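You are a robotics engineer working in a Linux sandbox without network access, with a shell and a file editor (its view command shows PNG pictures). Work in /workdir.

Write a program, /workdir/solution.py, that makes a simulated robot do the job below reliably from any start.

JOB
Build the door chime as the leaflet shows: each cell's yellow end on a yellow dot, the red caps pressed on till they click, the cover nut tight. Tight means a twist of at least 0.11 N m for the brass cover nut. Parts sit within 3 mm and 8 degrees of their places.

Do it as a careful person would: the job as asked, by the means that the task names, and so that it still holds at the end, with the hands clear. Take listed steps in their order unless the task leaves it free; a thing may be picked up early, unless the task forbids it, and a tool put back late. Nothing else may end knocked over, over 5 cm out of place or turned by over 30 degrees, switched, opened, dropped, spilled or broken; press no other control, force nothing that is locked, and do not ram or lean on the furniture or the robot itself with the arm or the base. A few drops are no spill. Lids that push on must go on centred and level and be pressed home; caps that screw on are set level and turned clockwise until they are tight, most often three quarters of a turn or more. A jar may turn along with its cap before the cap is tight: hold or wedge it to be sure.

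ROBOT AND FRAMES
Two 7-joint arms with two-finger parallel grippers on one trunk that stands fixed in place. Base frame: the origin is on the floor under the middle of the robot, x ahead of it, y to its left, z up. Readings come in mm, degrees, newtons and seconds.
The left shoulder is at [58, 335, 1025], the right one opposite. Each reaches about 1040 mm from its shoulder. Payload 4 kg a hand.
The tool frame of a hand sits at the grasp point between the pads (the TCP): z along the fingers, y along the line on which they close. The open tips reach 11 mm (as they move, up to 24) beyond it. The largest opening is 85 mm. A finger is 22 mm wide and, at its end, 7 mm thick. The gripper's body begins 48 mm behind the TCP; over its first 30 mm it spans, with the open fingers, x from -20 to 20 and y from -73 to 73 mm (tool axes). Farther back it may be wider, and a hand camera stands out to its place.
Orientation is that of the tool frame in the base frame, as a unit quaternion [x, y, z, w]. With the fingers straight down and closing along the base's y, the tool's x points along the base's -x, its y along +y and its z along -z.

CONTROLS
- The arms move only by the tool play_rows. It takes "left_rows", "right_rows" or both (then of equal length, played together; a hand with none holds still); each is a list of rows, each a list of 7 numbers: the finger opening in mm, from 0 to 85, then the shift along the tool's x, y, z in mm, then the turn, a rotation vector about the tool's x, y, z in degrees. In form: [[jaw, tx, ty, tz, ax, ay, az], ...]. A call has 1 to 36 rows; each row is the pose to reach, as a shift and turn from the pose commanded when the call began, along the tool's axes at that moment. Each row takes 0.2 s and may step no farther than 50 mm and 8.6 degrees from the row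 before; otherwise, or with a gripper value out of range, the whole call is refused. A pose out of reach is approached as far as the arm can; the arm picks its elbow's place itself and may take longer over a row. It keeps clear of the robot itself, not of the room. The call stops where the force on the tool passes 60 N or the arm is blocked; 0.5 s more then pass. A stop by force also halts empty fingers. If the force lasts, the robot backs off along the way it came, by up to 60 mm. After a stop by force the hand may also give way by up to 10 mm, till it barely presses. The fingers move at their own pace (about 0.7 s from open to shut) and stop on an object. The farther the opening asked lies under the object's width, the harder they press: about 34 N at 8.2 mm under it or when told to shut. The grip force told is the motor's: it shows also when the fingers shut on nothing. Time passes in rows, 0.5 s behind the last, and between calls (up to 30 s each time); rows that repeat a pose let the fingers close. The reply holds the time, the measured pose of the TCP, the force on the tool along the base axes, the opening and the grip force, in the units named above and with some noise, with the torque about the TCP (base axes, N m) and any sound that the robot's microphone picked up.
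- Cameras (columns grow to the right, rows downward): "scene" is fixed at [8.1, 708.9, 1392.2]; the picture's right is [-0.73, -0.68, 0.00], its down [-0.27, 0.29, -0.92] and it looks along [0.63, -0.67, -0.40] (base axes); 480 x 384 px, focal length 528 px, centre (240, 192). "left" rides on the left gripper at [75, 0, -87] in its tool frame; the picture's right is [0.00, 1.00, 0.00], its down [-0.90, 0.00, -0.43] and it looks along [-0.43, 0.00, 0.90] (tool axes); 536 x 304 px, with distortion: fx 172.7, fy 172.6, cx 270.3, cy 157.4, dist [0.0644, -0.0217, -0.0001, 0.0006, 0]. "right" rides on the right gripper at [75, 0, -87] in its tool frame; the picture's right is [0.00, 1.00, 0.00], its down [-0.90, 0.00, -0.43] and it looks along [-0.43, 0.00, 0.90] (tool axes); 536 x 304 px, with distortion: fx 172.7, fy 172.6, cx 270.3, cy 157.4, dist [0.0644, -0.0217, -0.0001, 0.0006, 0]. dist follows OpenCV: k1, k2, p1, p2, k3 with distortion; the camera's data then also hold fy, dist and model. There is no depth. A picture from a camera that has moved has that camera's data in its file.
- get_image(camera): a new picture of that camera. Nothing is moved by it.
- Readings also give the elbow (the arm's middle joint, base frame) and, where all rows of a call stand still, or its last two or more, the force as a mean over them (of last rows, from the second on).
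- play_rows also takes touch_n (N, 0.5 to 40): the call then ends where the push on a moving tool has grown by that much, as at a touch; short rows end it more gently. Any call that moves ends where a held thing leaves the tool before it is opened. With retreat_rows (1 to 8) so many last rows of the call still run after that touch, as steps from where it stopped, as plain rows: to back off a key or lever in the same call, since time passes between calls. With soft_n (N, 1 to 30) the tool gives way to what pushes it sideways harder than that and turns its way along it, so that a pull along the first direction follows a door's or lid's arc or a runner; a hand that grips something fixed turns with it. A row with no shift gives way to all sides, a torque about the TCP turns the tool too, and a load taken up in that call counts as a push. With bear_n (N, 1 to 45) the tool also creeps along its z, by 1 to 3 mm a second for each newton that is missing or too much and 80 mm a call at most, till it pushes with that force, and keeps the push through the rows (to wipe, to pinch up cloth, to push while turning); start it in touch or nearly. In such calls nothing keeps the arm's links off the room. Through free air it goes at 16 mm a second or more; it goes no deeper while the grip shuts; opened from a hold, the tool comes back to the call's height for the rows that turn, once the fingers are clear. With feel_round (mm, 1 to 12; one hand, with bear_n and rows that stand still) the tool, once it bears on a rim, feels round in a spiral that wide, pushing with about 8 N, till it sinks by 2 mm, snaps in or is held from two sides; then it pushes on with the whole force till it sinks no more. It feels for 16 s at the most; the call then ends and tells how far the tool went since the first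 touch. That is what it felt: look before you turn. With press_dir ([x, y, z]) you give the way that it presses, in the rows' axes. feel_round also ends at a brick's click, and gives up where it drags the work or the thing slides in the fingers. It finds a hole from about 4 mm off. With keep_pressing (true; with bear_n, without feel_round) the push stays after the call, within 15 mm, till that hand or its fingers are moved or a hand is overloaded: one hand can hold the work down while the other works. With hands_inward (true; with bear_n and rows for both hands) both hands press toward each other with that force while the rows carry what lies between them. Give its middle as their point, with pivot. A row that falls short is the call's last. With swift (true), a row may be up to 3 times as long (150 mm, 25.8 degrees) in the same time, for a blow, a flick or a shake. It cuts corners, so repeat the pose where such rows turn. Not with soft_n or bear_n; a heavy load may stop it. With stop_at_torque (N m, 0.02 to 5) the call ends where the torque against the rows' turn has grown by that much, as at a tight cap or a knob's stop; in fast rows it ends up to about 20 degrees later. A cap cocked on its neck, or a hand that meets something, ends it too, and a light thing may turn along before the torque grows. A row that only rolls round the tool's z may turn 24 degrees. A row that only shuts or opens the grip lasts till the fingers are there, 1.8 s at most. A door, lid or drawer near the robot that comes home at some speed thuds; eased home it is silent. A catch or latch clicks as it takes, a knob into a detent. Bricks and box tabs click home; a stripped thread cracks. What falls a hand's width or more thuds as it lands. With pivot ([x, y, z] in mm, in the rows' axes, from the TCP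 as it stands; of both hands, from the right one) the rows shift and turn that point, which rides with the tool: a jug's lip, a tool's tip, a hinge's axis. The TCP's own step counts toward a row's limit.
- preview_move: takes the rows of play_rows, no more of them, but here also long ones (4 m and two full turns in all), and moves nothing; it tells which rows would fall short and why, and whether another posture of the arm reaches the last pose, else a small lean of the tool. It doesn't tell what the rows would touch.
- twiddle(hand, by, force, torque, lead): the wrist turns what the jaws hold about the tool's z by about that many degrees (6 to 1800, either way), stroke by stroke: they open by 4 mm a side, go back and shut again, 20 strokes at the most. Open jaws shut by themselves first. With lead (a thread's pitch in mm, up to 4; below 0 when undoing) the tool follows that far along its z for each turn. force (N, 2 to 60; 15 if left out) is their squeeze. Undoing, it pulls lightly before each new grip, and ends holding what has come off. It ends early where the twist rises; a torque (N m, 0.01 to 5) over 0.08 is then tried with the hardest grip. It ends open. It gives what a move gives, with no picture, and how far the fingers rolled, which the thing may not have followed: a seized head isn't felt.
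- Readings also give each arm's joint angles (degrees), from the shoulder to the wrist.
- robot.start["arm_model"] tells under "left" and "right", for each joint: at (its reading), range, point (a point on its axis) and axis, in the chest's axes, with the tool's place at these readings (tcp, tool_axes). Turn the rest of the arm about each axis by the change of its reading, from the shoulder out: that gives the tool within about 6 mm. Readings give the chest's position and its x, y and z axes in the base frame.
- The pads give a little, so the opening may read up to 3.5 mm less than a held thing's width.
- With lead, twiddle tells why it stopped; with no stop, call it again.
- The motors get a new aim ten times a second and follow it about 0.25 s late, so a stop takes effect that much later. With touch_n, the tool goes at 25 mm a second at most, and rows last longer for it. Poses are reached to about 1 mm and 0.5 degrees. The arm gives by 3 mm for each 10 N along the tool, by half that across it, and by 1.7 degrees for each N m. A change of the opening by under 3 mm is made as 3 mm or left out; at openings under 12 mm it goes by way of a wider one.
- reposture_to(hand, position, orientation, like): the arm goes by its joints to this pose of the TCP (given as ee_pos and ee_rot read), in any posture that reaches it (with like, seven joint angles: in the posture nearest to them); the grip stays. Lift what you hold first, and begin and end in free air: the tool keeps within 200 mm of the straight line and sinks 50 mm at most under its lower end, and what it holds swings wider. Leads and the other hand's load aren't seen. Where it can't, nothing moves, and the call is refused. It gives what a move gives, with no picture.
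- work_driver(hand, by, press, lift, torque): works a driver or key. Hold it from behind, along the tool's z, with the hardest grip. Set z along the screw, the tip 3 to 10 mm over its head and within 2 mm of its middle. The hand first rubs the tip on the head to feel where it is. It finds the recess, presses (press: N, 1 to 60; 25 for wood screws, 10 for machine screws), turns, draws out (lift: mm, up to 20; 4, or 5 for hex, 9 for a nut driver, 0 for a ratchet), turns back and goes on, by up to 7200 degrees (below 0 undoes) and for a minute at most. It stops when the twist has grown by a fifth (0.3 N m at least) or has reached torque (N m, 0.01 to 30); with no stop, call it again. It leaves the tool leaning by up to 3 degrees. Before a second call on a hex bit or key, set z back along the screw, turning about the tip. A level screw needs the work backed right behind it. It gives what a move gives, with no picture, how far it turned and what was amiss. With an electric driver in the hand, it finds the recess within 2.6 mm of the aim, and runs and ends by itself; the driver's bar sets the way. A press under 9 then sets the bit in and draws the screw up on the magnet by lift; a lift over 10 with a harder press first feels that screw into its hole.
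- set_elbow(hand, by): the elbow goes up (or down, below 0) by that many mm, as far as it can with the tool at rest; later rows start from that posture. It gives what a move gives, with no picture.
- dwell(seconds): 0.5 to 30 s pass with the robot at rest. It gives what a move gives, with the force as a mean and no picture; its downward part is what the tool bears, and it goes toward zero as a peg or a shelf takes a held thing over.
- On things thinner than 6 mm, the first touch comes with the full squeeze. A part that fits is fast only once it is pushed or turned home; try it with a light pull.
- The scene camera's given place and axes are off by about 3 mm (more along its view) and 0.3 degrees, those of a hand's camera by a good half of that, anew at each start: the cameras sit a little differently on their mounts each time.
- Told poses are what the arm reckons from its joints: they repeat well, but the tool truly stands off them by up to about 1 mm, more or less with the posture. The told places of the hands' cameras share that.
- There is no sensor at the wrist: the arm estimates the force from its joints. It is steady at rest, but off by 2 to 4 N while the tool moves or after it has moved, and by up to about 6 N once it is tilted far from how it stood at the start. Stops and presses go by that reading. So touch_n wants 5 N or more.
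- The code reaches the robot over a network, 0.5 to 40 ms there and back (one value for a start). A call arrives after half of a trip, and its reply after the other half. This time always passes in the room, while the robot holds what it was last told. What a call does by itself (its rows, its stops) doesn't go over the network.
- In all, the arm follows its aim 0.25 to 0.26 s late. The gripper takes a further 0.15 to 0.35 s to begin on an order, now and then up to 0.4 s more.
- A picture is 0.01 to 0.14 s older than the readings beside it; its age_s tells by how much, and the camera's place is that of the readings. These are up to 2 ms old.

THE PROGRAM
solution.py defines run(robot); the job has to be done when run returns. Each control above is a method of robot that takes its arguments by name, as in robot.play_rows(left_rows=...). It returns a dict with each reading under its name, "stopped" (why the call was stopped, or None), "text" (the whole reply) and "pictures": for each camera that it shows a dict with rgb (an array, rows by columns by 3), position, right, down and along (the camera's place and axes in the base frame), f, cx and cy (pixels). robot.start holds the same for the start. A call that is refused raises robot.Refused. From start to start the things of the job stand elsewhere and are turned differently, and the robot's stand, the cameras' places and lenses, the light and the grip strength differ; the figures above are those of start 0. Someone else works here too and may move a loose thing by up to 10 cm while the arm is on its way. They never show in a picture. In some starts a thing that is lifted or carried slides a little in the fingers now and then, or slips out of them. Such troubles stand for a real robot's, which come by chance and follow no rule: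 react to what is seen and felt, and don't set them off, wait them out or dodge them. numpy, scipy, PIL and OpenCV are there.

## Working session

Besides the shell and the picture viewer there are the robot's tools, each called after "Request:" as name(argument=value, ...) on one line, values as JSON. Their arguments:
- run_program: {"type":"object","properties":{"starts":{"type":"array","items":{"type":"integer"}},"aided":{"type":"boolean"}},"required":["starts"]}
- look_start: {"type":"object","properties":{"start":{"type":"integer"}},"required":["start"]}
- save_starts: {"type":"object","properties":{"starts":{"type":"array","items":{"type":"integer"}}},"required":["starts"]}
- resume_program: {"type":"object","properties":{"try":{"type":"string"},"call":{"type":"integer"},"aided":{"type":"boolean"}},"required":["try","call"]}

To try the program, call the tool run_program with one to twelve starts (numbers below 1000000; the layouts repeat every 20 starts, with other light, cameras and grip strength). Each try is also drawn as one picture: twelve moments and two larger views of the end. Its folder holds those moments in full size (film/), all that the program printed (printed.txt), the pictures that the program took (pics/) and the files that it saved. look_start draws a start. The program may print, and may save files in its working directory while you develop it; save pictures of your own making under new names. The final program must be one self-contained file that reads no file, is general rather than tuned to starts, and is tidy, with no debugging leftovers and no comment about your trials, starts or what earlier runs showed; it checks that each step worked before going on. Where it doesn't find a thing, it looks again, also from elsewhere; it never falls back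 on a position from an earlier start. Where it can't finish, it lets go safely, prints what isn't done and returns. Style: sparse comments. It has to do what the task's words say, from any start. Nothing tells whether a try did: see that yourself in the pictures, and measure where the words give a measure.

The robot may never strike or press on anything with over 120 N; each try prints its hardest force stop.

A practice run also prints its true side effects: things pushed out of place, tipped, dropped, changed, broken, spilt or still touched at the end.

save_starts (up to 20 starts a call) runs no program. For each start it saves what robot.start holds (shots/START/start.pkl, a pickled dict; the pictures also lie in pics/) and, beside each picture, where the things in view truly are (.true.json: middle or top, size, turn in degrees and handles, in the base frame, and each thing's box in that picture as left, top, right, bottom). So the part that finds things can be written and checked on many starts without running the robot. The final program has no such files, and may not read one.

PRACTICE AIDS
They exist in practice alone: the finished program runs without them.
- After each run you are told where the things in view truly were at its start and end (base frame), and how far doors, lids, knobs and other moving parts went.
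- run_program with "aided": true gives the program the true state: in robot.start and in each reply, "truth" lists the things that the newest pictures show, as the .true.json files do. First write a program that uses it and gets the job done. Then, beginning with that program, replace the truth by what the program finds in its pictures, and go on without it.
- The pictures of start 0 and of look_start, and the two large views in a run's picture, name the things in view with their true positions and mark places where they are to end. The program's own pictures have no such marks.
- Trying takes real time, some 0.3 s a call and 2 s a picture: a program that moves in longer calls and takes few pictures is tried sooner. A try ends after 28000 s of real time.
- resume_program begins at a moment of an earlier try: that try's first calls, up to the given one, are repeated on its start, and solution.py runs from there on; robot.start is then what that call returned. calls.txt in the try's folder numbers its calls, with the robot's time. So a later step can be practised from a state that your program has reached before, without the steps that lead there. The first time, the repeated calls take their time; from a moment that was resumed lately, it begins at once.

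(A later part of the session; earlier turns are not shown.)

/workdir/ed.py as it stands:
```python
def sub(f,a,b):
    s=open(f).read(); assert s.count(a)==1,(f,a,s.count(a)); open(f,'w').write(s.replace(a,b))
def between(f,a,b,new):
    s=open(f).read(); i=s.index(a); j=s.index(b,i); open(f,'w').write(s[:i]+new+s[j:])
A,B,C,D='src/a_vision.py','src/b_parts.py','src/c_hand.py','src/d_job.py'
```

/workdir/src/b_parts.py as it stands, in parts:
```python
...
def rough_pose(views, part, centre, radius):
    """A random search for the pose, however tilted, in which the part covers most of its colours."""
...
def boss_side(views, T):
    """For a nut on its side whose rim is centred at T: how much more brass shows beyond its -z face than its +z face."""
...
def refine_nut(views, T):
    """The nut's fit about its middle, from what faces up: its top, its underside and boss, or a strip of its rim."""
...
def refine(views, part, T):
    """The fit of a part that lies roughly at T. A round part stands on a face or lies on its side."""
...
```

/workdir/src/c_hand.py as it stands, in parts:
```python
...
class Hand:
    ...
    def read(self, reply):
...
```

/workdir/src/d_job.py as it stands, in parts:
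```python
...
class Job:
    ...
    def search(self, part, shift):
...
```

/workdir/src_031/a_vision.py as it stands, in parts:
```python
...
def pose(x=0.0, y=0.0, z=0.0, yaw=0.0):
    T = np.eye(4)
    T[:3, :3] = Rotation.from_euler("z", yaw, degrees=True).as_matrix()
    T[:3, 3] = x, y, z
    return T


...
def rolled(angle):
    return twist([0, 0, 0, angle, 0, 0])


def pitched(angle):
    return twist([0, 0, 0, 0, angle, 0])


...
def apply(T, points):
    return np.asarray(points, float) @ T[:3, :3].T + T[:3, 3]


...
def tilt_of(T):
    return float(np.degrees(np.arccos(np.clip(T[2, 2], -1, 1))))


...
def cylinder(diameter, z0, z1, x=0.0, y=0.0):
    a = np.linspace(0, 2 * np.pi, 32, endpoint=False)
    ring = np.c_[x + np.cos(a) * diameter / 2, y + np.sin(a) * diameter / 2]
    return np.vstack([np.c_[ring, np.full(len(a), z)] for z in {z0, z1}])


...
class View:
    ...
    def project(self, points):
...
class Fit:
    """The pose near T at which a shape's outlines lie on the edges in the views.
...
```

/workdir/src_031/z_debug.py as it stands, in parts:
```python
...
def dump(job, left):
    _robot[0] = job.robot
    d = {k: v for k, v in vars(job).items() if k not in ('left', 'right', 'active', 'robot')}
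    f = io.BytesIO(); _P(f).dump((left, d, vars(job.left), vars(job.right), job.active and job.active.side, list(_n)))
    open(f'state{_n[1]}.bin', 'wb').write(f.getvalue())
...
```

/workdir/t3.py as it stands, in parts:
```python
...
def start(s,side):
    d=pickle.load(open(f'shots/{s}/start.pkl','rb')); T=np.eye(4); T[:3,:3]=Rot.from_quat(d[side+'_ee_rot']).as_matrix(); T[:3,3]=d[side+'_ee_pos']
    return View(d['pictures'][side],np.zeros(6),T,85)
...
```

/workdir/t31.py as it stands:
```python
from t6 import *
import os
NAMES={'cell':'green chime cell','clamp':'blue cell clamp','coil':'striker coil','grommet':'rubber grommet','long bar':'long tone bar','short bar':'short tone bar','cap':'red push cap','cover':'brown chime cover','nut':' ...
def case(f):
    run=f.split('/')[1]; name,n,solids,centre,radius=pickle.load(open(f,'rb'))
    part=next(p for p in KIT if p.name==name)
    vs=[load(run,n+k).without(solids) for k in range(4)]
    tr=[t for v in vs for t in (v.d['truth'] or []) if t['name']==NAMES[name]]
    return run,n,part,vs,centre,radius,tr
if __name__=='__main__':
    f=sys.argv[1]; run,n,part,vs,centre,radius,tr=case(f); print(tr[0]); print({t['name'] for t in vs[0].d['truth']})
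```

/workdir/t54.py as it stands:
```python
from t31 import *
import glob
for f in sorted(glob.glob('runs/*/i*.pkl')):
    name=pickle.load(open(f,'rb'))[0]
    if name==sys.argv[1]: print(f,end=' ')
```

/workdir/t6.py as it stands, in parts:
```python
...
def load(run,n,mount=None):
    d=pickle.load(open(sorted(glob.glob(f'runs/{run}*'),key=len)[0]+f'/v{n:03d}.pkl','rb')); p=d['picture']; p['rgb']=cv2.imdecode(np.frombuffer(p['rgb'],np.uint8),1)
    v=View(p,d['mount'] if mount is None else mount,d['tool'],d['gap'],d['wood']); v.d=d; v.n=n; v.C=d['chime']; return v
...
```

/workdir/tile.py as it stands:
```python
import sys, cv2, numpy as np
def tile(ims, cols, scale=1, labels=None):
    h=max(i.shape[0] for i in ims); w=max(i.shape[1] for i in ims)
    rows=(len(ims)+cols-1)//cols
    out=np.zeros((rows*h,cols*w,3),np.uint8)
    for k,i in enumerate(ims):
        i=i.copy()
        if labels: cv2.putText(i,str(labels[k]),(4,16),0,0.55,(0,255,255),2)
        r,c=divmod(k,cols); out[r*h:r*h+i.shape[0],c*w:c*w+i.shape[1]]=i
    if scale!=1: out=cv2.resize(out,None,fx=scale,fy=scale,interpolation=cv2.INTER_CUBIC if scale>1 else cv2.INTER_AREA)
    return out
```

View /workdir/mine/o.png

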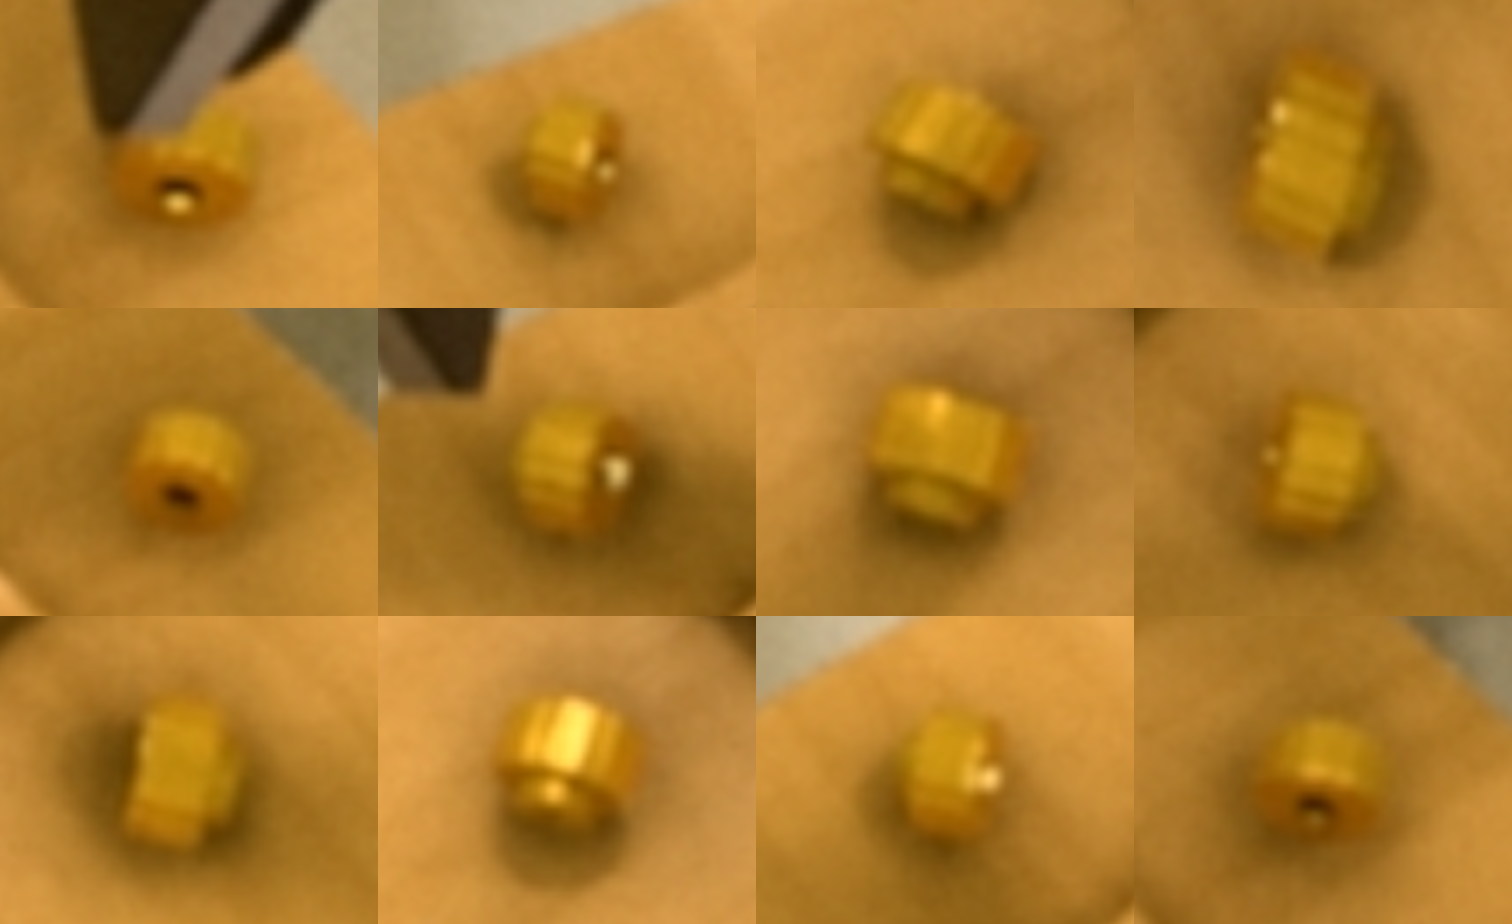

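```bash
cd /workdir && python3 t54.py nut > nut_cases.txt; wc -w nut_cases.txt; cat > t59.py <<'E'
from t31 import *
from multiprocessing import Pool
def log(*a): pass
import t6; t6.log=log
def one(f):
    run,n,part,vs,centre,radius,tr=case(f)
    if not tr: return
    T,c=rough_pose(vs,part,centre,radius); T=T@pose(z=7)
    t=min(tr,key=lambda t:np.linalg.norm(np.array(t['centre'])-T[:3,3]))
    if np.linalg.norm(np.array(t['centre'])-T[:3,3])>15: 
        return f'{f[5:-4]} MISS cov {c:.2f} fit {refine_nut(vs,T).score:.2f}' if c>0.1 else None
    face = pose(*T[:3, 3] + [0, 0, 7 if abs(T[2, 2]) < 0.8 else 5 + 2 * T[2, 2]])
    fits = [Fit(vs, [(cylinder(22.3, z, z), "brass"), (cylinder(6, hole, hole), "dark")], face @ rolled(flip) @ pose(z=-z), [3, 3, 3, 3, 3, 0], 5) for z, hole, flip in ((7, 7, 0), (-3, -7, 180))]
    rim = cylinder(22, -5, 5); rim=[(rim[rim[:, 1] > 5], "brass")]
    own=Fit(vs,rim,pose(*T[:3, 3], np.degrees(np.arctan2(T[0, 2], -T[1, 2]))) @ rolled(90),[1.5, 1.5, 3, 0, 10, 0], 4)
    P=T[:3,3]+[0,0,2*(abs(T[2,2])>0.8)]
    sides=[Fit(vs,rim,pose(*P, yaw) @ rolled(90),[1.5, 1.5, 3, 0, 10, 0], 4) for yaw in range(0,180,30)]
    b=max(sides,key=lambda f:f.score)
    ax=lambda F: np.degrees(np.arctan2(F.pose[1,2],F.pose[0,2]))%180
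    return f"{f[5:-4]} true {t['tilt']:3d} cov {c:.2f} t{tilt_of(T):3.0f} up {fits[0].score:.2f} dn {fits[1].score:.2f} own {own.score:.2f} any {b.score:.2f} ax {ax(own):.0f} {ax(b):.0f} d {np.linalg.norm(b.pose[:3,3]-t['centre']):.0f}"
if __name__=='__main__':
    for s in Pool(2).imap(one,sys.argv[1:]):
        if s: print(s,flush=True)
E
time python3 t59.py $(cat nut_cases.txt) > nut_x.txt; sed 's/_start/s/' nut_x.txt | sort -k3,3n | awk '{k=$1; sub(/\/.*/,"",k); k=k" "$3; if(c[k]++<2) print}'
```

```text
350 nut_cases.txt
025s1/i023 MISS cov 1.30 fit 0.24
025s1/i036 MISS cov 0.44 fit 0.22
025s5/i023 MISS cov 0.45 fit 0.24
025s5/i036 MISS cov 0.49 fit 0.31
031s1/i092 true   0 cov 1.10 t 46 up 0.70 dn 0.54 own 0.44 any 0.44 ax 115 111 d 7
031s1/i096 true   0 cov 0.84 t  9 up 0.66 dn 0.52 own 0.16 any 0.30 ax 99 114 d 6
031s5/i152 true  90 cov 0.51 t159 up 0.24 dn 0.24 own 0.36 any 0.57 ax 167 127 d 2
031s5/i181 true  90 cov 0.74 t179 up 0.30 dn 0.22 own 0.39 any 0.56 ax 66 89 d 3
real	1m4.115s
user	1m59.304s
sys	0m4.120s
```

```bash
cd /workdir && wc -l nut_x.txt; cat nut_x.txt | head -30; cat t51.py | head -30; cat t52.py | head -40
```

```text
44 nut_x.txt
025_start1/i023 MISS cov 1.30 fit 0.24
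025_start1/i036 MISS cov 0.44 fit 0.22
025_start1/i040 MISS cov 0.75 fit 0.23
025_start1/i044 MISS cov 0.85 fit 0.20
025_start1/i048 MISS cov 1.29 fit 0.28
025_start1/i052 MISS cov 0.87 fit 0.16
025_start1/i081 MISS cov 1.16 fit 0.23
025_start1/i085 MISS cov 1.20 fit 0.23
025_start1/i090 MISS cov 1.30 fit 0.28
025_start1/i094 MISS cov 1.26 fit 0.25
025_start1/i107 MISS cov 0.48 fit 0.22
025_start1/i111 MISS cov 0.79 fit 0.16
025_start5/i023 MISS cov 0.45 fit 0.24
025_start5/i036 MISS cov 0.49 fit 0.31
025_start5/i040 MISS cov 1.25 fit 0.22
025_start5/i048 MISS cov 1.34 fit 0.20
025_start5/i060 MISS cov 1.11 fit 0.45
025_start5/i064 MISS cov 1.18 fit 0.37
025_start5/i081 MISS cov 1.30 fit 0.27
025_start5/i085 MISS cov 0.94 fit 0.26
025_start5/i089 MISS cov 0.66 fit 0.13
025_start5/i093 MISS cov 0.43 fit 0.14
025_start5/i097 MISS cov 1.25 fit 0.24
025_start5/i101 MISS cov 0.69 fit 0.11
025_start5/i105 MISS cov 0.71 fit 0.17
025_start5/i126 MISS cov 0.49 fit 0.21
025_start5/i130 MISS cov 0.84 fit 0.17
025_start5/i138 MISS cov 0.80 fit 0.22
025_start5/i142 MISS cov 0.96 fit 0.19
031_start1/i092 true   0 cov 1.10 t 46 up 0.70 dn 0.54 own 0.44 any 0.44 ax 115 111 d 7
# on-side nut crops with the estimated axis (arrow points to the top)
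from t31 import *
import t6
def log(*a): pass
t6.log=log
ims=[]
for f in sys.argv[1:]:
    run,n,part,vs,centre,radius,tr=case('runs/'+f+'.pkl')
    T,c=rough_pose(vs,part,centre,radius); fit=refine(vs,part,T); P=apply(fit.pose,[0,0,7])
    print(f,round(c,2),round(tilt_of(T)),round(tilt_of(fit.pose)),P.round(1))
    for v in vs:
        sc=7; im=cv2.resize(v.rgb[...,::-1].astype(np.uint8),None,fx=sc,fy=sc,interpolation=cv2.INTER_CUBIC)
        a,b=[tuple(((v.project(apply(fit.pose,[0,0,z]))+.5)*sc).astype(int).tolist()) for z in (7,22)]
        cv2.arrowedLine(im,a,b,(255,0,0),1); w=22*sc
        ims.append(np.ascontiguousarray(im[a[1]-w:a[1]+w,a[0]-w:a[0]+w]))
cv2.imwrite('mine/o.png',tile(ims,4))
from t31 import *
import t6
from multiprocessing import Pool
B=[]
def log(*a): B.append(a)
t6.log=log
def one(f):
    run,n,part,vs,centre,radius,tr=case('runs/'+f+'.pkl')
    T,c=rough_pose(vs,part,centre,radius); B.clear(); fit=refine(vs,part,T); P=apply(fit.pose,[0,0,7])
    v=min(vs,key=lambda v:abs((v.eye-P)@fit.pose[:3,2]))
    sc=4; im=cv2.resize(v.rgb[...,::-1].astype(np.uint8),None,fx=sc,fy=sc,interpolation=cv2.INTER_CUBIC)
    a,b=[tuple(((v.project(apply(fit.pose,[0,0,z]))+.5)*sc).astype(int).tolist()) for z in (7,22)]
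    cv2.arrowedLine(im,a,b,(255,0,0),1); w=20*sc
    im=cv2.copyMakeBorder(im,w,w,w,w,0)[a[1]:a[1]+2*w,a[0]:a[0]+2*w].copy()
    cv2.putText(im,f"{B[0][1] if B else 0:.2f} c{c:.2f} f{fit.score:.2f}",(2,12),0,.42,(255,255,255)); cv2.putText(im,f"{f[1:].replace('_start','/')} z{P[2]-905:.0f} t{tilt_of(fit.pose):.0f}",(2,156),0,.36,(255,255,255))
    return im
if __name__=='__main__':
    cv2.imwrite('mine/o.png',tile(Pool(2).map(one,open('side.txt').read().split()),9))
```

```bash
cd /workdir && cat > t59.py <<'E'
from t31 import *
from multiprocessing import Pool
def log(*a): pass
import t6; t6.log=log
def one(f):
    run,n,part,vs,centre,radius,tr=case(f)
    T,c=rough_pose(vs,part,centre,radius); T=T@pose(z=7)
    if c<0.1: return
    old=refine_nut(vs,T)
    rim = cylinder(22, -5, 5); rim=[(rim[rim[:, 1] > 5], "brass")]
    P=T[:3,3]+[0,0,2*(abs(T[2,2])>0.8)]
    b=max([Fit(vs,rim,pose(*P, yaw) @ rolled(90),[1.5, 1.5, 3, 0, 10, 0], 4) for yaw in range(0,180,30)],key=lambda f:f.score)
    ims=[]
    for v in vs[:2]:
        px=v.project(T[:3,3]); sc=3; w=30
        ims.append(cv2.warpAffine(v.rgb[...,::-1].astype(np.uint8),np.float32([[sc,0,sc*(w/2-px[0])],[0,sc,sc*(w/2-px[1])]]),(sc*w,sc*w),flags=cv2.INTER_CUBIC))
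    return f[5:-4],c,tilt_of(T),old.score,tilt_of(old.pose),b.score,np.degrees(np.arccos(abs(b.pose[:3,2]@old.pose[:3,2]))),T[:3,3],np.hstack(ims)
if __name__=='__main__':
    R=[r for r in Pool(2).imap(one,sys.argv[1:]) if r]; pickle.dump(R,open('nut_x.pkl','wb'))
E
time python3 t59.py $(cat nut_cases.txt); cat > t60.py <<'E'
import pickle,cv2,numpy as np
from tile import tile
R=pickle.load(open('nut_x.pkl','rb')); print(len(R))
S=[r for r in R if r[5]>r[3] and r[6]>20 and r[5]>0.3]; print(len(S)); ims=[]
for r in sorted(S,key=lambda r:r[3]-r[5])[:72]:
    im=cv2.copyMakeBorder(r[8],12,12,0,0,0); cv2.putText(im,f'c{r[1]:.1f} old{r[3]:.2f} t{r[4]:.0f} any{r[5]:.2f} a{r[6]:.0f}',(1,10),0,.33,(255,255,255)); cv2.putText(im,r[0].replace('_start','/')+f' z{r[7][2]-905:.0f}',(1,111),0,.33,(255,255,255)); ims.append(im)
cv2.imwrite('mine/o.png',tile(ims,8))
E
python3 t60.py
```

```text
293
67
real	6m11.785s
user	11m55.157s
sys	0m15.308s
```

View /workdir/mine/o.png

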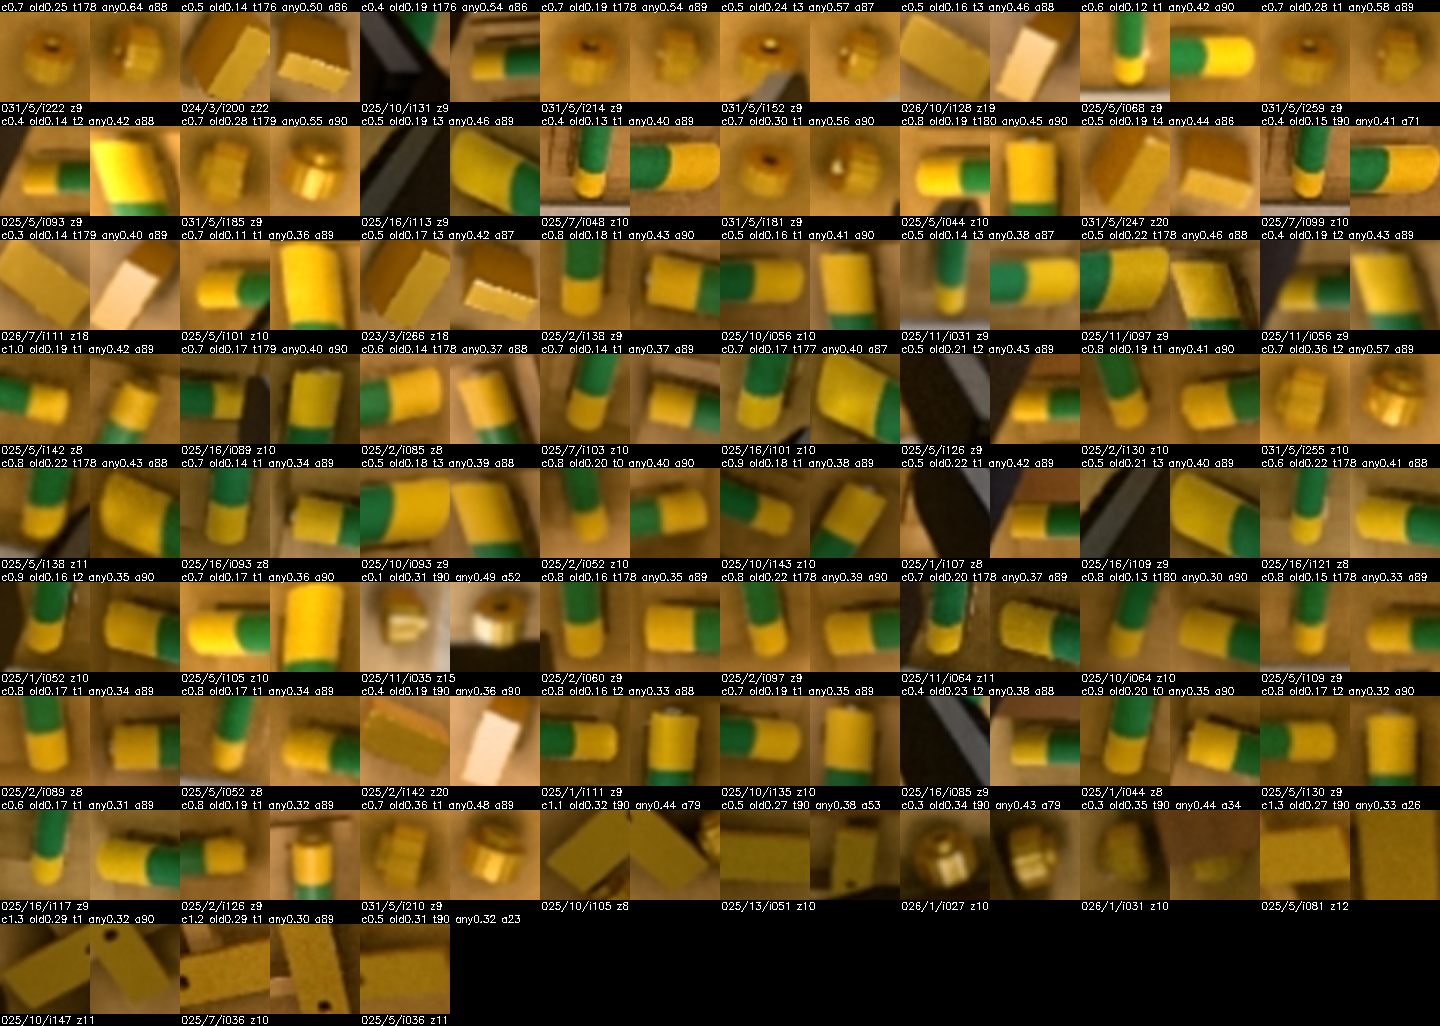

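```bash
cd /workdir && python3 - <<'E'
from ed import *
between(B,"    if abs(T[2, 2]) < 0.8:\n        rim = cylinder","    return max(fits, key=lambda fit: fit.score)\n\n\ndef refine(","""    rim, middle = cylinder(22, -5, 5), pose(*T[:3, 3] + [0, 0, 2 * (abs(T[2, 2]) > 0.8)])
    yaws = np.degrees(np.arctan2(T[0, 2], -T[1, 2])) + np.arange(0, 180, 30)
    fit = max((Fit(views, [(rim[rim[:, 1] > 5], "brass")], middle @ pose(yaw=yaw) @ rolled(90), [1.5, 1.5, 3, 0, 10, 0], 4)
               for yaw in yaws), key=lambda fit: fit.score)
    log("boss", boss_side(views, fit.pose))  #D
    fit.pose = fit.pose @ pitched(180 * (boss_side(views, fit.pose) < 0)) @ pose(z=-2)
    fits.append(fit)
""")
E
sed -n '/^def refine_nut/,/^def refine(/p' src/b_parts.py; python3 t51.py 031_start5/i152 031_start5/i181 031_start5/i185 031_start5/i247 | cat; grep -h 'release' runs/03[01]*/log.txt runs/02[6-9]*/log.txt | awk '$NF>40' | wc -l
cat > t61.py <<'E'
import re,glob,numpy as np
# elbow's y over all logged steep poses, from the joints
import pickle
am=pickle.load(open(glob.glob('shots/*/start.pkl')[0],'rb'))['arm_model']
print(am['right'].keys() if isinstance(am['right'],dict) else am['right'])
print(am['right'])
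E
python3 t61.py | cut -c1-1500
```

```text
def refine_nut(views, T):
    """The nut's fit about its middle, from what faces up: its top, its underside and boss, or a strip of its rim."""
    face = pose(*T[:3, 3] + [0, 0, 7 if abs(T[2, 2]) < 0.8 else 5 + 2 * T[2, 2]])
    fits = [Fit(views, [(cylinder(22.3, z, z), "brass"), (cylinder(6, hole, hole), "dark")],
                face @ rolled(flip) @ pose(z=-z), [3, 3, 3, 3, 3, 0], 5) for z, hole, flip in ((7, 7, 0), (-3, -7, 180))]
    rim, middle = cylinder(22, -5, 5), pose(*T[:3, 3] + [0, 0, 2 * (abs(T[2, 2]) > 0.8)])
    yaws = np.degrees(np.arctan2(T[0, 2], -T[1, 2])) + np.arange(0, 180, 30)
    fit = max((Fit(views, [(rim[rim[:, 1] > 5], "brass")], middle @ pose(yaw=yaw) @ rolled(90), [1.5, 1.5, 3, 0, 10, 0], 4)
               for yaw in yaws), key=lambda fit: fit.score)
    log("boss", boss_side(views, fit.pose))  #D
    fit.pose = fit.pose @ pitched(180 * (boss_side(views, fit.pose) < 0)) @ pose(z=-2)
    fits.append(fit)
    return max(fits, key=lambda fit: fit.score)


def refine(views, part, T):
031_start5/i152 0.51 159 90 [ 443.7 -427.4  915.5]
031_start5/i181 0.74 179 90 [ 442.6 -425.5  913.5]
031_start5/i185 0.66 168 90 [ 444.  -427.2  913.8]
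031_start5/i247 0.51 18 90 [372.5 341.  925.5]
30
dict_keys(['at', 'range', 'point', 'axis', 'slides', 'tcp', 'tool_axes'])
{'at': [-56.79, 21.24, -96.44, 84.02, 21.31, 97.88, 142.94], 'range': [[-175.0, 175.0], [-126.0, 126.0], [-175.0, 175.0], [2.0, 145.0], [-175.0, 175.0], [-117.0, 117.0], [-175.0, 175.0]], 'point': [[60.0, -330.0, -128.4], [55.5, -332.9, 0.0], [91.9, -400.2, 196.1], [129.8, -459.4, 394.5], [290.8, -330.5, 425.4], [374.4, -267.1, 440.0], [374.3, -267.0, 272.5]], 'axis': [[0.0, 0.0, 1.0], [0.8367, 0.5477, 0.0], [-0.1984, 0.3031, -0.9321], [-0.6012, 0.7135, 0.36], [-0.7906, -0.5968, -0.1375], [-0.6025, 0.7981, 0.0], [-0.0003, -0.0002, 1.0]], 'slides': [False, False, False, False, False, False, False], 'tcp': [374.4, -266.9, 130.5], 'tool_axes': [[-1.0, 0.0003, -0.0003], [0.0003, 1.0, 0.0002], [0.0003, 0.0002, -1.0]]}
```

View /workdir/mine/o.png

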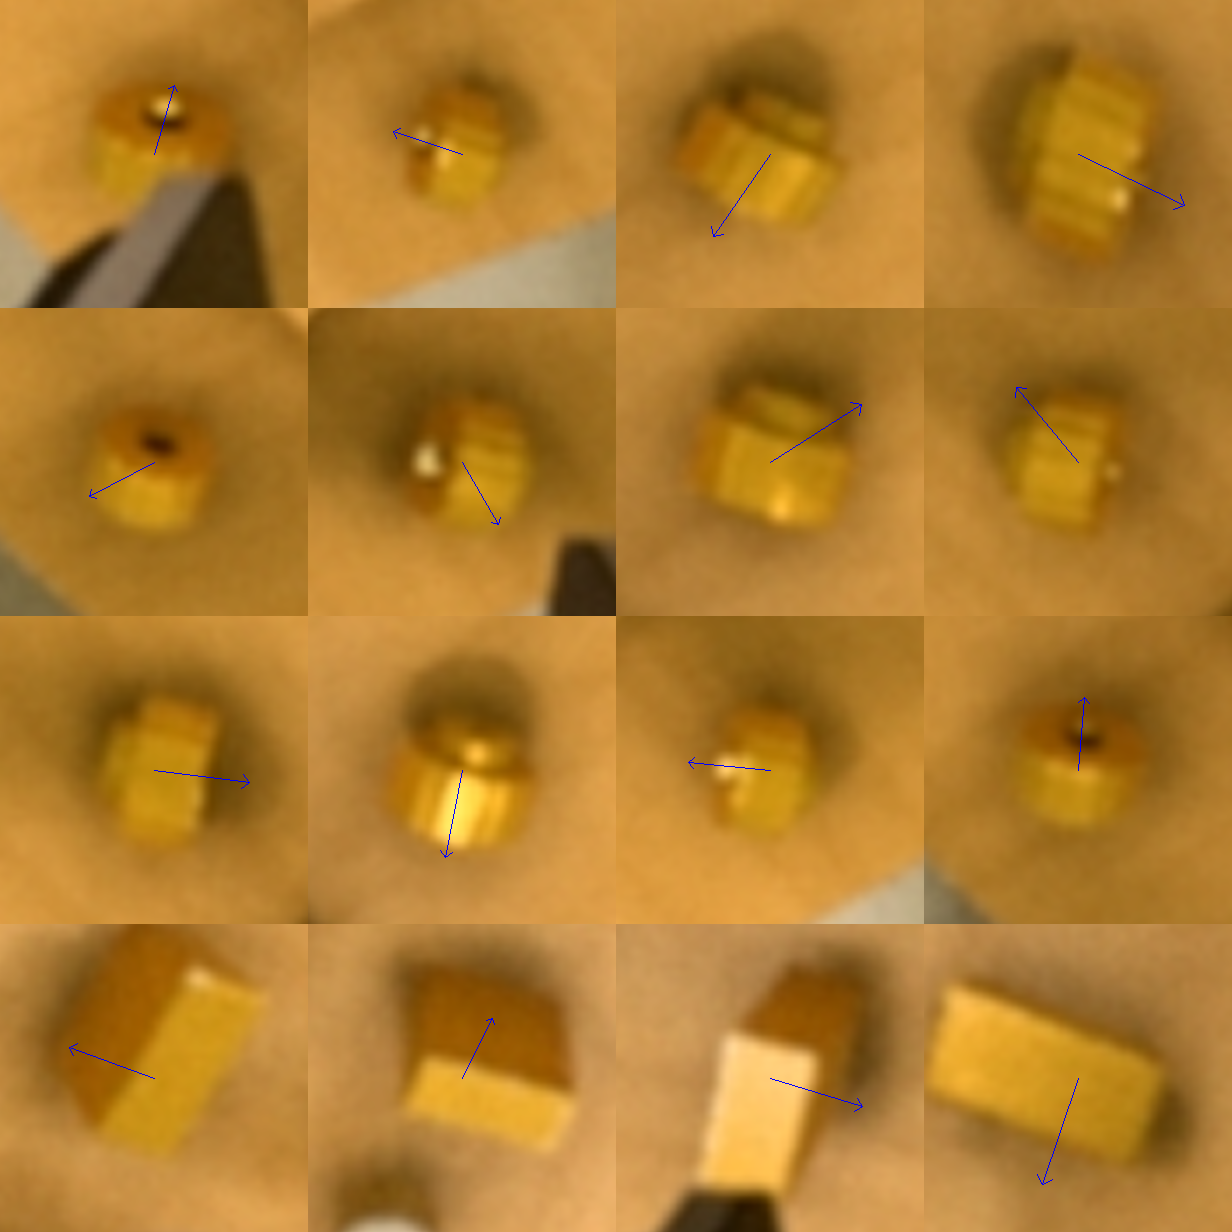

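```bash
cd /workdir && python3 - <<'E'
from ed import *
between(B,"    yaws = np.degrees(np.arctan2(T[0, 2], -T[1, 2])) + np.arange","    log(\"boss\"","""    strip, spread = [(rim[rim[:, 1] > 5], "brass")], [2, 2, 3, 0, 10, 0]
    starts = [Fit(views, strip, middle @ pose(yaw=yaw) @ rolled(90), spread, 4).pose for yaw in range(0, 180, 20)]
    fit = max((Fit(views, strip, P, spread, 3) for P in starts), key=lambda fit: fit.score)
""")
E
echo 031_start5/i{152,181,185,210,214,222,255,259} 025_start11/i035 026_start1/i027 >> side.txt; wc -w side.txt; time python3 t52.py
```

```text
44 side.txtmultiprocessing.pool.RemoteTraceback: 
"""
Traceback (most recent call last):
  File "/workdir/t52.py", line 8, in one
    run,n,part,vs,centre,radius,tr=case('runs/'+f+'.pkl')
                                   ~~~~^^^^^^^^^^^^^^^^^^
  File "/workdir/t31.py", line 5, in case
    run=f.split('/')[1]; name,n,solids,centre,radius=pickle.load(open(f,'rb'))
                                                                 ~~~~^^^^^^^^
FileNotFoundError: [Errno 2] No such file or directory: 'runs/030_start50/i103031_start5/i152.pkl'
"""

The above exception was the direct cause of the following exception:

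Traceback (most recent call last):
  File "/workdir/t52.py", line 18, in <module>
    cv2.imwrite('mine/o.png',tile(Pool(2).map(one,open('side.txt').read().split()),9))
                                  ~~~~~~~~~~~^^^^^^^^^^^^^^^^^^^^^^^^^^^^^^^^^^^^^
FileNotFoundError: [Errno 2] No such file or directory: 'runs/030_start50/i103031_start5/i152.pkl'

real	1m0.107s
user	1m50.010s
sys	0m3.684s
```

View /workdir/mine/o.png

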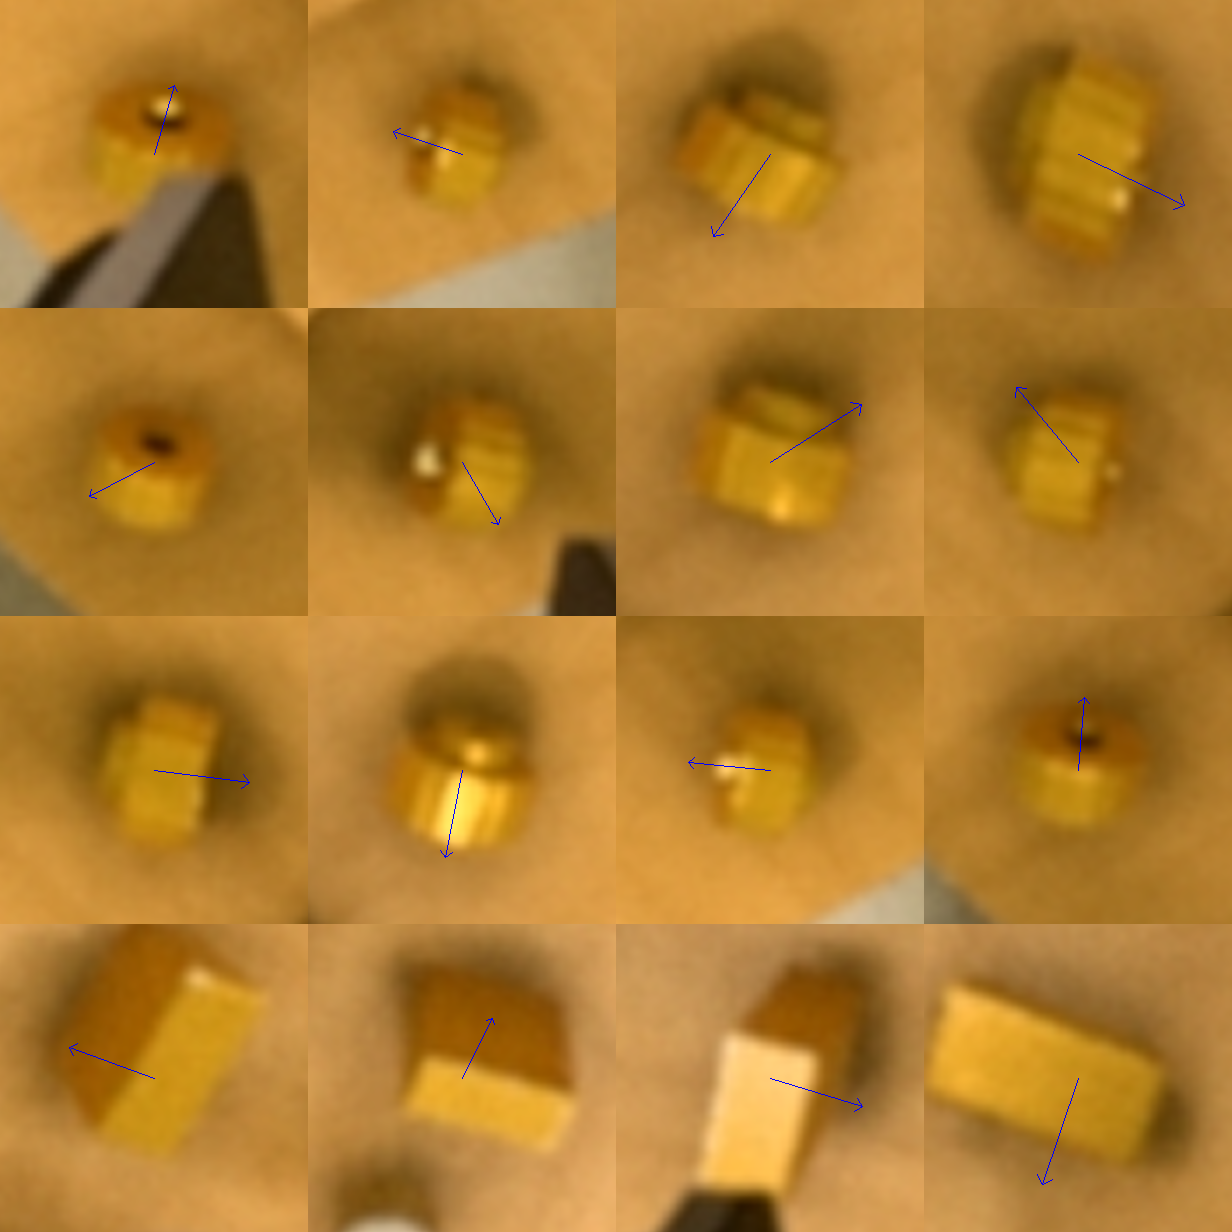

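```bash
cd /workdir && sed -i 's#i103031_start5#i103 031_start5#' side.txt && python3 t52.py
```

```text
(no output)
```

View /workdir/mine/o.png

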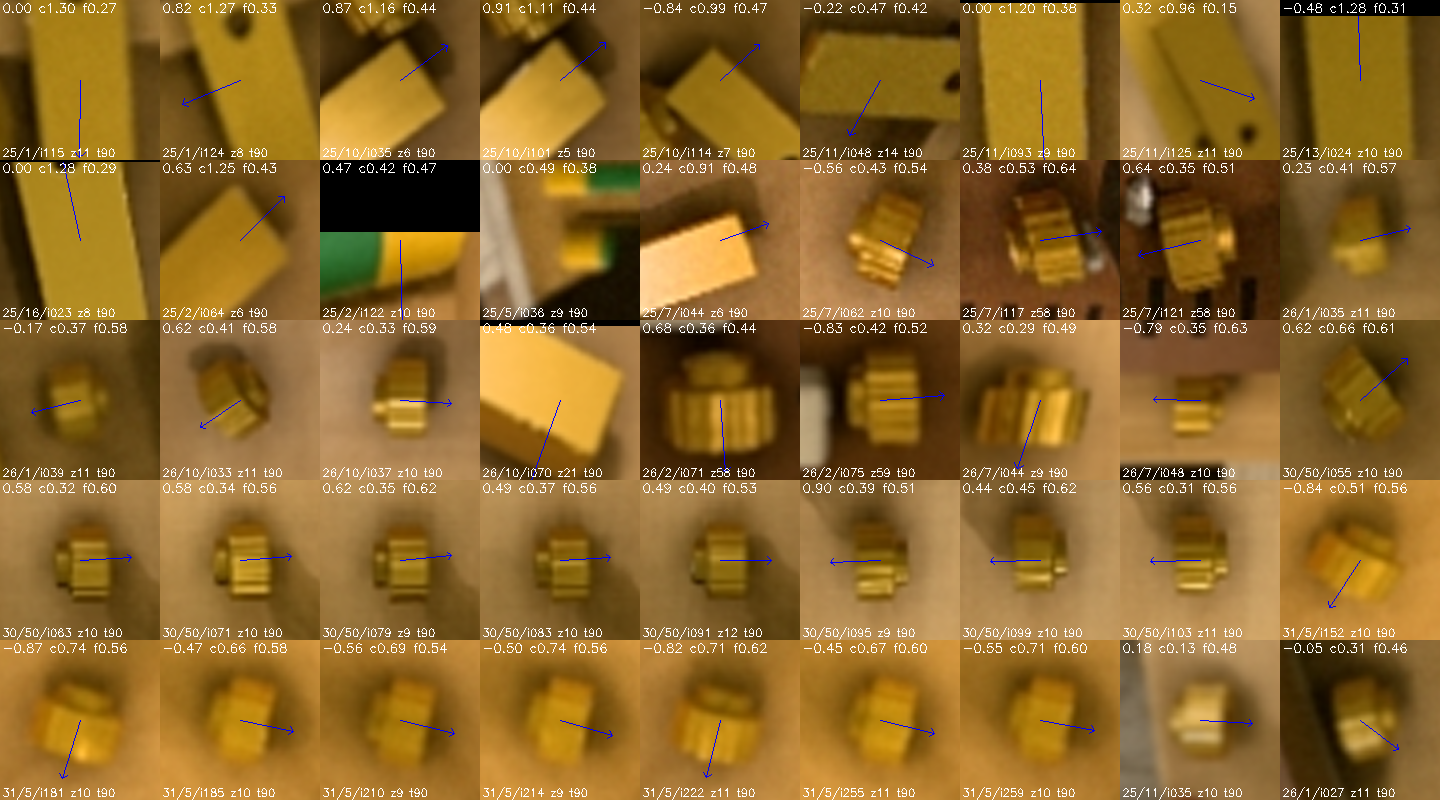

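```bash
cd /workdir && cat > t61.py <<'E'
import re,glob,numpy as np,pickle
from scipy.spatial.transform import Rotation as R
st=pickle.load(open(glob.glob('shots/*/start.pkl')[0],'rb')); am=st['arm_model']
def fk(side,j):
    m=am[side]; P=np.array(m['point']+[m['tcp']],float); A=np.array(m['axis'],float)
    for i in range(7):
        r=R.from_rotvec(A[i]/np.linalg.norm(A[i])*np.radians(j[i]-m['at'][i])); P[i+1:]=r.apply(P[i+1:]-P[i])+P[i]
        if i<6: A[i+1:]=r.apply(A[i+1:])
    return P+[0,0,1025]
rows=[]
for f in sorted(glob.glob('runs/02[4-9]*/log.txt')+glob.glob('runs/03*/log.txt')):
    for l in open(f):
        m=re.search(r'\] +([lr]) at \[([^]]*)\] yaw (\S+) tilt (\S+) .* j ([-0-9 ]+) spl',l)
        if m and m[1]=='r':
            j=list(map(float,m[5].split()))
            if j[0]<-15 or 'leant' in l:
                P=fk('right',j); rows.append((P[3,1],f[5:-8],m[2],m[4],P[3].round(),P[5].round(),'LEANT' if 'leant' in l else ''))
rows.sort(key=lambda r:r[0]); seen={}
for r in rows:
    seen[r[1]]=seen.get(r[1],0)+1
    if (seen[r[1]]<=1 and r[0]<-420) or r[-1]: print(*r[1:])
E
python3 t61.py | head -50
```

```text
026_start1 117.23 -80.49 118.9  40.6 [  40. -535. 1392.] [ 253. -345. 1261.] LEANT
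026_start1 116.73 -80.79 151.1  38.9 [  28. -534. 1392.] [ 258. -340. 1298.] LEANT
031_start5 347.95  77.66  28.   0.1 [ 224. -525. 1360.] [ 500. -429. 1244.] 
026_start1 139.76 -69.75 177.4  30.2 [  69. -522. 1399.] [ 337. -365. 1349.] LEANT
025_start5 347.03  82.4   27.9  0.1 [ 228. -522. 1360.] [ 505. -433. 1242.] 
025_start16 349.58 115.2   41.8  0.0 [ 289. -506. 1331.] [ 587. -439. 1256.] 
026_start5 346.13  82.56  60.6  0.2 [ 214. -495. 1381.] [ 503. -428. 1278.] 
025_start1 374.25 -24.42  27.6  0.2 [ 177. -492. 1395.] [ 450. -457. 1243.] 
026_start10 175.75 -92.96 204.7  0.1 [ 319. -489. 1316.] [ 429. -214. 1421.] LEANT
030_start49 274.28  79.29  27.8  0.3 [ 233. -484. 1376.] [ 506. -409. 1241.] 
031_start8 148.23 -83.08  43.3  58.1 [ 212. -480. 1387.] [ 357. -432. 1113.] 
031_start1 378.79 -26.13  27.8  0.4 [ 175. -478. 1402.] [ 447. -463. 1245.] 
031_start8 148.23 -83.98 107.2  54.0 [ 142. -475. 1411.] [ 365. -423. 1196.] LEANT
031_start8 147.33 -84.68  65.4  49.4 [ 167. -475. 1405.] [ 369. -404. 1175.] LEANT
030_start44 289.01  94.97  41.4  0.3 [ 278. -474. 1355.] [ 571. -422. 1253.] 
031_start8 149.74 -81.38  27.5  56.8 [ 227. -473. 1383.] [ 357. -426. 1101.] LEANT
026_start1 184.8  -42.77 211.   0.7 [ 144. -403. 1431.] [ 427. -266. 1429.] LEANT
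```

```bash
cd /workdir && cat >> t61.py <<'E'
print('----')
out=[]
for f in sorted(glob.glob('runs/02[2-9]*/log.txt')+glob.glob('runs/03*/log.txt')):
    t=open(f).read(); m=re.search(r'mount right \[[^]]*\] \[([^]]*)\]',t)
    if not m: continue
    cx,cy,cz,_,_,yaw=map(float,m[1].split()); best=None
    for l in t.split('\n'):
        m=re.search(r'\] +([lr]) at \[([^]]*)\] yaw (\S+) tilt (\S+) .* j ([-0-9 ]+) spl (\S+)',l)
        if m and m[1]=='r':
            j=list(map(float,m[5].split()))
            if j[0]<0:
                e=fk('right',j)[3]; r=(cy-e[1],f[5:-8],round(cy),round(yaw),m[2],m[3],m[4],e.round(),m[6],'LEANT' if 'leant' in l else '')
                if r[-1]: print('L',round(r[0]),*r[1:])
                if best is None or r[0]>best[0]: best=r
    if best: out.append(best)
for r in sorted(out,key=lambda r:-r[0])[:24]: print(round(r[0]),*r[1:])
E
python3 t61.py | sed -n '/----/,$p'
```

```text
----
L 453 026_start10 -36 -90 175.75 -92.96 204.7  -142 0.1 [ 319. -489. 1316.] 229 LEANT
L 440 031_start8 -35 -90 147.33 -84.68  65.4  -107 49.4 [ 167. -475. 1405.] 112 LEANT
L 441 031_start8 -35 -90 148.23 -83.98 107.2  -107 54.0 [ 142. -475. 1411.] 113 LEANT
L 439 031_start8 -35 -90 149.74 -81.38  27.5  -104 56.8 [ 227. -473. 1383.] 82 LEANT
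453 026_start10 -36 -90 175.75 -92.96 204.7  -142 0.1 [ 319. -489. 1316.] 229 LEANT
446 031_start8 -35 -90 148.23 -83.08  43.3  -108 58.1 [ 212. -480. 1387.] 91 
442 022_start39 14 -90 362.13 -18.88  28.1  -15 0.4 [ 204. -428. 1408.] 86 
439 031_start5 -85 -90 347.95  77.66  28.   -30 0.1 [ 224. -525. 1360.] 151 
437 025_start5 -85 -90 347.03  82.4   27.9  -30 0.1 [ 228. -522. 1360.] 145 
435 023_start7 16 -90 103.02 -95.69  27.7  -90 57.8 [ 288. -419. 1367.] 74 
423 022_start36 -86 -90 352.14 108.06  27.7  -30 0.2 [ 293. -509. 1326.] 128 
421 025_start16 -85 -90 349.58 115.2   41.8  -30 0.0 [ 289. -506. 1331.] 122 
409 023_start1 -85 -90 377.77 -26.24  27.7  -30 0.2 [ 174. -494. 1395.] 119 
409 026_start5 -86 -90 346.13  82.56  60.6  -30 0.2 [ 214. -495. 1381.] 125 
407 025_start1 -85 -90 374.25 -24.42  27.6  -30 0.2 [ 177. -492. 1395.] 115 
407 026_start1 -85 -90 374.6  -24.73  27.3  -30 0.1 [ 177. -492. 1395.] 112 
393 031_start1 -85 -90 378.79 -26.13  27.8  -30 0.4 [ 175. -478. 1402.] 101 
391 022_start41 -85 -90 378.03 -31.26  27.8  -30 0.3 [ 177. -476. 1402.] 98 
373 025_start7 16 -90 315.2  16.1  42.6 -15 0.0 [ 261. -357. 1394.] 35 
370 022_start35 15 -90 310.05 100.38  27.3  -15 0.2 [ 339. -355. 1339.] 37 
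360 030_start53 -35 -90 334.53  96.01  42.4  -15 0.1 [ 365. -395. 1308.] 42 
360 030_start55 14 -90 313.53 106.74  27.3  -15 0.2 [ 335. -345. 1343.] 32 
359 026_start7 16 -90 102.33 -94.09  35.3  -89 57.8 [ 283. -343. 1382.] 2 
357 022_start32 14 -90 353.07 -15.1  130.4  -30 0.2 [ 203. -343. 1421.] 7 
357 031_start7 16 -90  408.6 -211.1 1169.4 -0 0.2 [ 122. -340. 1441.] 28 
355 024_start7 16 -90  408.5 -211.1 1169.4 -0 0.2 [ 123. -339. 1441.] 27 
355 022_start33 -35 -90 333.86  98.92  42.7  -15 0.2 [ 366. -390. 1308.] 39 
353 022_start37 15 -90  307.88 -129.01  200.2  -60 0.1 [  88. -337. 1445.] 7 
```

```bash
cd /workdir && for r in 022_start39 031_start5 022_start36 022_start41; do echo $r; grep -A8 'STEP nut' runs/$r/log.txt | grep 'at \[\|plan' | sed -E 's/err \[[^]]*\] F \[[^]]*\]//' | cut -c1-150; grep -B3 'STEP nut' runs/$r/log.txt | grep 'at \[' | tail -1| sed -E 's/err \[[^]]*\] F \[[^]]*\]//' | cut -c1-150; done
```

```text
022_start39
[1100 c414] plan nut right 0.52 [362.11 -18.98   0.  ] [  0.     0.    27.86   0.     0.   -15.  ]
[1104 c415]     r at [362.34 -18.39  61.3 ] yaw -15 tilt 0.2  gap 32.1 0.0 j -33 22 -41 101 16 63 151 spl 82  
[1105 c417]     r at [361.43 -18.68  41.4 ] yaw -15 tilt 0.4  gap 32.1 0.1 j -32 24 -41 103 18 60 150 spl 84  
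[1107 c418]     r at [362.13 -18.88  28.1 ] yaw -15 tilt 0.4  gap 32.1 0.1 j -32 25 -40 105 19 57 149 spl 86 {'touch_n': 7} 
[1110 c419]     r at [362.13 -18.88  28.1 ] yaw -15 tilt 0.2  gap 22.5 34.3 j -32 25 -40 104 18 58 149 spl 87  
[1112 c420]     r at [361.73 -19.08  40.5 ] yaw -15 tilt 0.2  gap 22.5 34.5 j -32 24 -41 103 18 60 150 spl 86  
[1100 c414]     r at [-5.23 -0.26 99.  ] yaw -90 tilt 0.0  gap 0.0 30.7 j 41 34 1 68 -1 79 51 spl 1  
031_start5
[1435 c705] plan nut right 1.01 [346.97  81.12  -0.  ] [  0.     0.    27.86   0.     0.   -30.  ]
[1439 c706]     r at [346.77  81.66  59.5 ] yaw -30 tilt 0.2  gap 32.0 0.0 j -48 37 -59 90 32 72 134 spl 146  
[1440 c708]     r at [348.86  78.46  41.  ] yaw -30 tilt 0.2  gap 32.0 0.0 j -48 37 -58 92 33 69 133 spl 148  
[1441 c709]     r at [347.95  77.66  28.  ] yaw -30 tilt 0.1  gap 32.0 0.0 j -48 38 -58 94 34 68 133 spl 151 {'touch_n': 7} 
[1442 c710]     r at [347.95  77.66  28.  ] yaw -30 tilt 0.1  gap 22.4 36.4 j -48 38 -58 94 34 68 133 spl 151  
[1444 c711]     r at [348.76  78.06  39.5 ] yaw -30 tilt 0.1  gap 22.4 36.2 j -48 38 -58 92 34 69 134 spl 150  
[1435 c705]     r at [-5.37 -0.51 98.9 ] yaw -90 tilt 0.3  gap 0.0 31.8 j 30 21 -7 89 2 71 54 spl 16  
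022_start36
[1002 c413] plan nut right 1.02 [352.19 107.71  -0.  ] [  0.     0.    27.86   0.     0.   -30.  ]
[1005 c414]     r at [352.44 107.76  60.8 ] yaw -30 tilt 0.3  gap 32.0 0.0 j -36 43 -50 72 32 79 138 spl 124  
[1007 c416]     r at [350.94 108.08  42.4 ] yaw -30 tilt 0.2  gap 32.0 0.0 j -36 44 -49 74 33 76 137 spl 127  
[1008 c417]     r at [352.14 108.06  27.7 ] yaw -30 tilt 0.2  gap 32.0 0.1 j -36 45 -49 76 34 74 137 spl 128 {'touch_n': 7} 
[1010 c418]     r at [351.84 107.97  27.9 ] yaw -30 tilt 0.3  gap 22.4 22.3 j -36 45 -49 76 34 74 137 spl 128  
[1011 c419]     r at [351.64 107.57  40.5 ] yaw -30 tilt 0.3  gap 22.4 22.4 j -36 44 -49 75 33 75 137 spl 127  
[1001 c413]     r at [-4.88  0.2  98.9 ] yaw -90 tilt 0.3  gap 0.0 21.0 j 40 26 15 81 -7 74 65 spl -27  
022_start41
[1122 c419] plan nut right 1.03 [377.41 -31.04  -0.  ] [  0.     0.    27.86   0.     0.   -30.  ]
[1126 c420]     r at [377.65 -30.06  60.6 ] yaw -30 tilt 0.2  gap 32.0 0.1 j -50 24 -45 99 19 64 150 spl 93  
[1128 c422]     r at [378.54 -30.97  42.2 ] yaw -30 tilt 0.2  gap 32.0 0.1 j -50 26 -44 101 20 61 149 spl 96  
[1129 c423]     r at [378.03 -31.26  27.8 ] yaw -30 tilt 0.3  gap 32.0 0.1 j -49 27 -43 102 21 60 148 spl 98 {'touch_n': 7} 
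[1132 c424]     r at [378.13 -31.27  27.9 ] yaw -30 tilt 0.3  gap 22.4 19.4 j -49 27 -43 102 21 60 148 spl 98  
[1133 c425]     r at [378.74 -30.77  40.2 ] yaw -30 tilt 0.3  gap 22.4 20.1 j -49 26 -44 101 20 62 148 spl 96  
[1122 c419]     r at [-5.15 -0.34 99.  ] yaw -90 tilt 0.2  gap 0.0 18.7 j 36 26 7 81 -4 74 62 spl -10  
```

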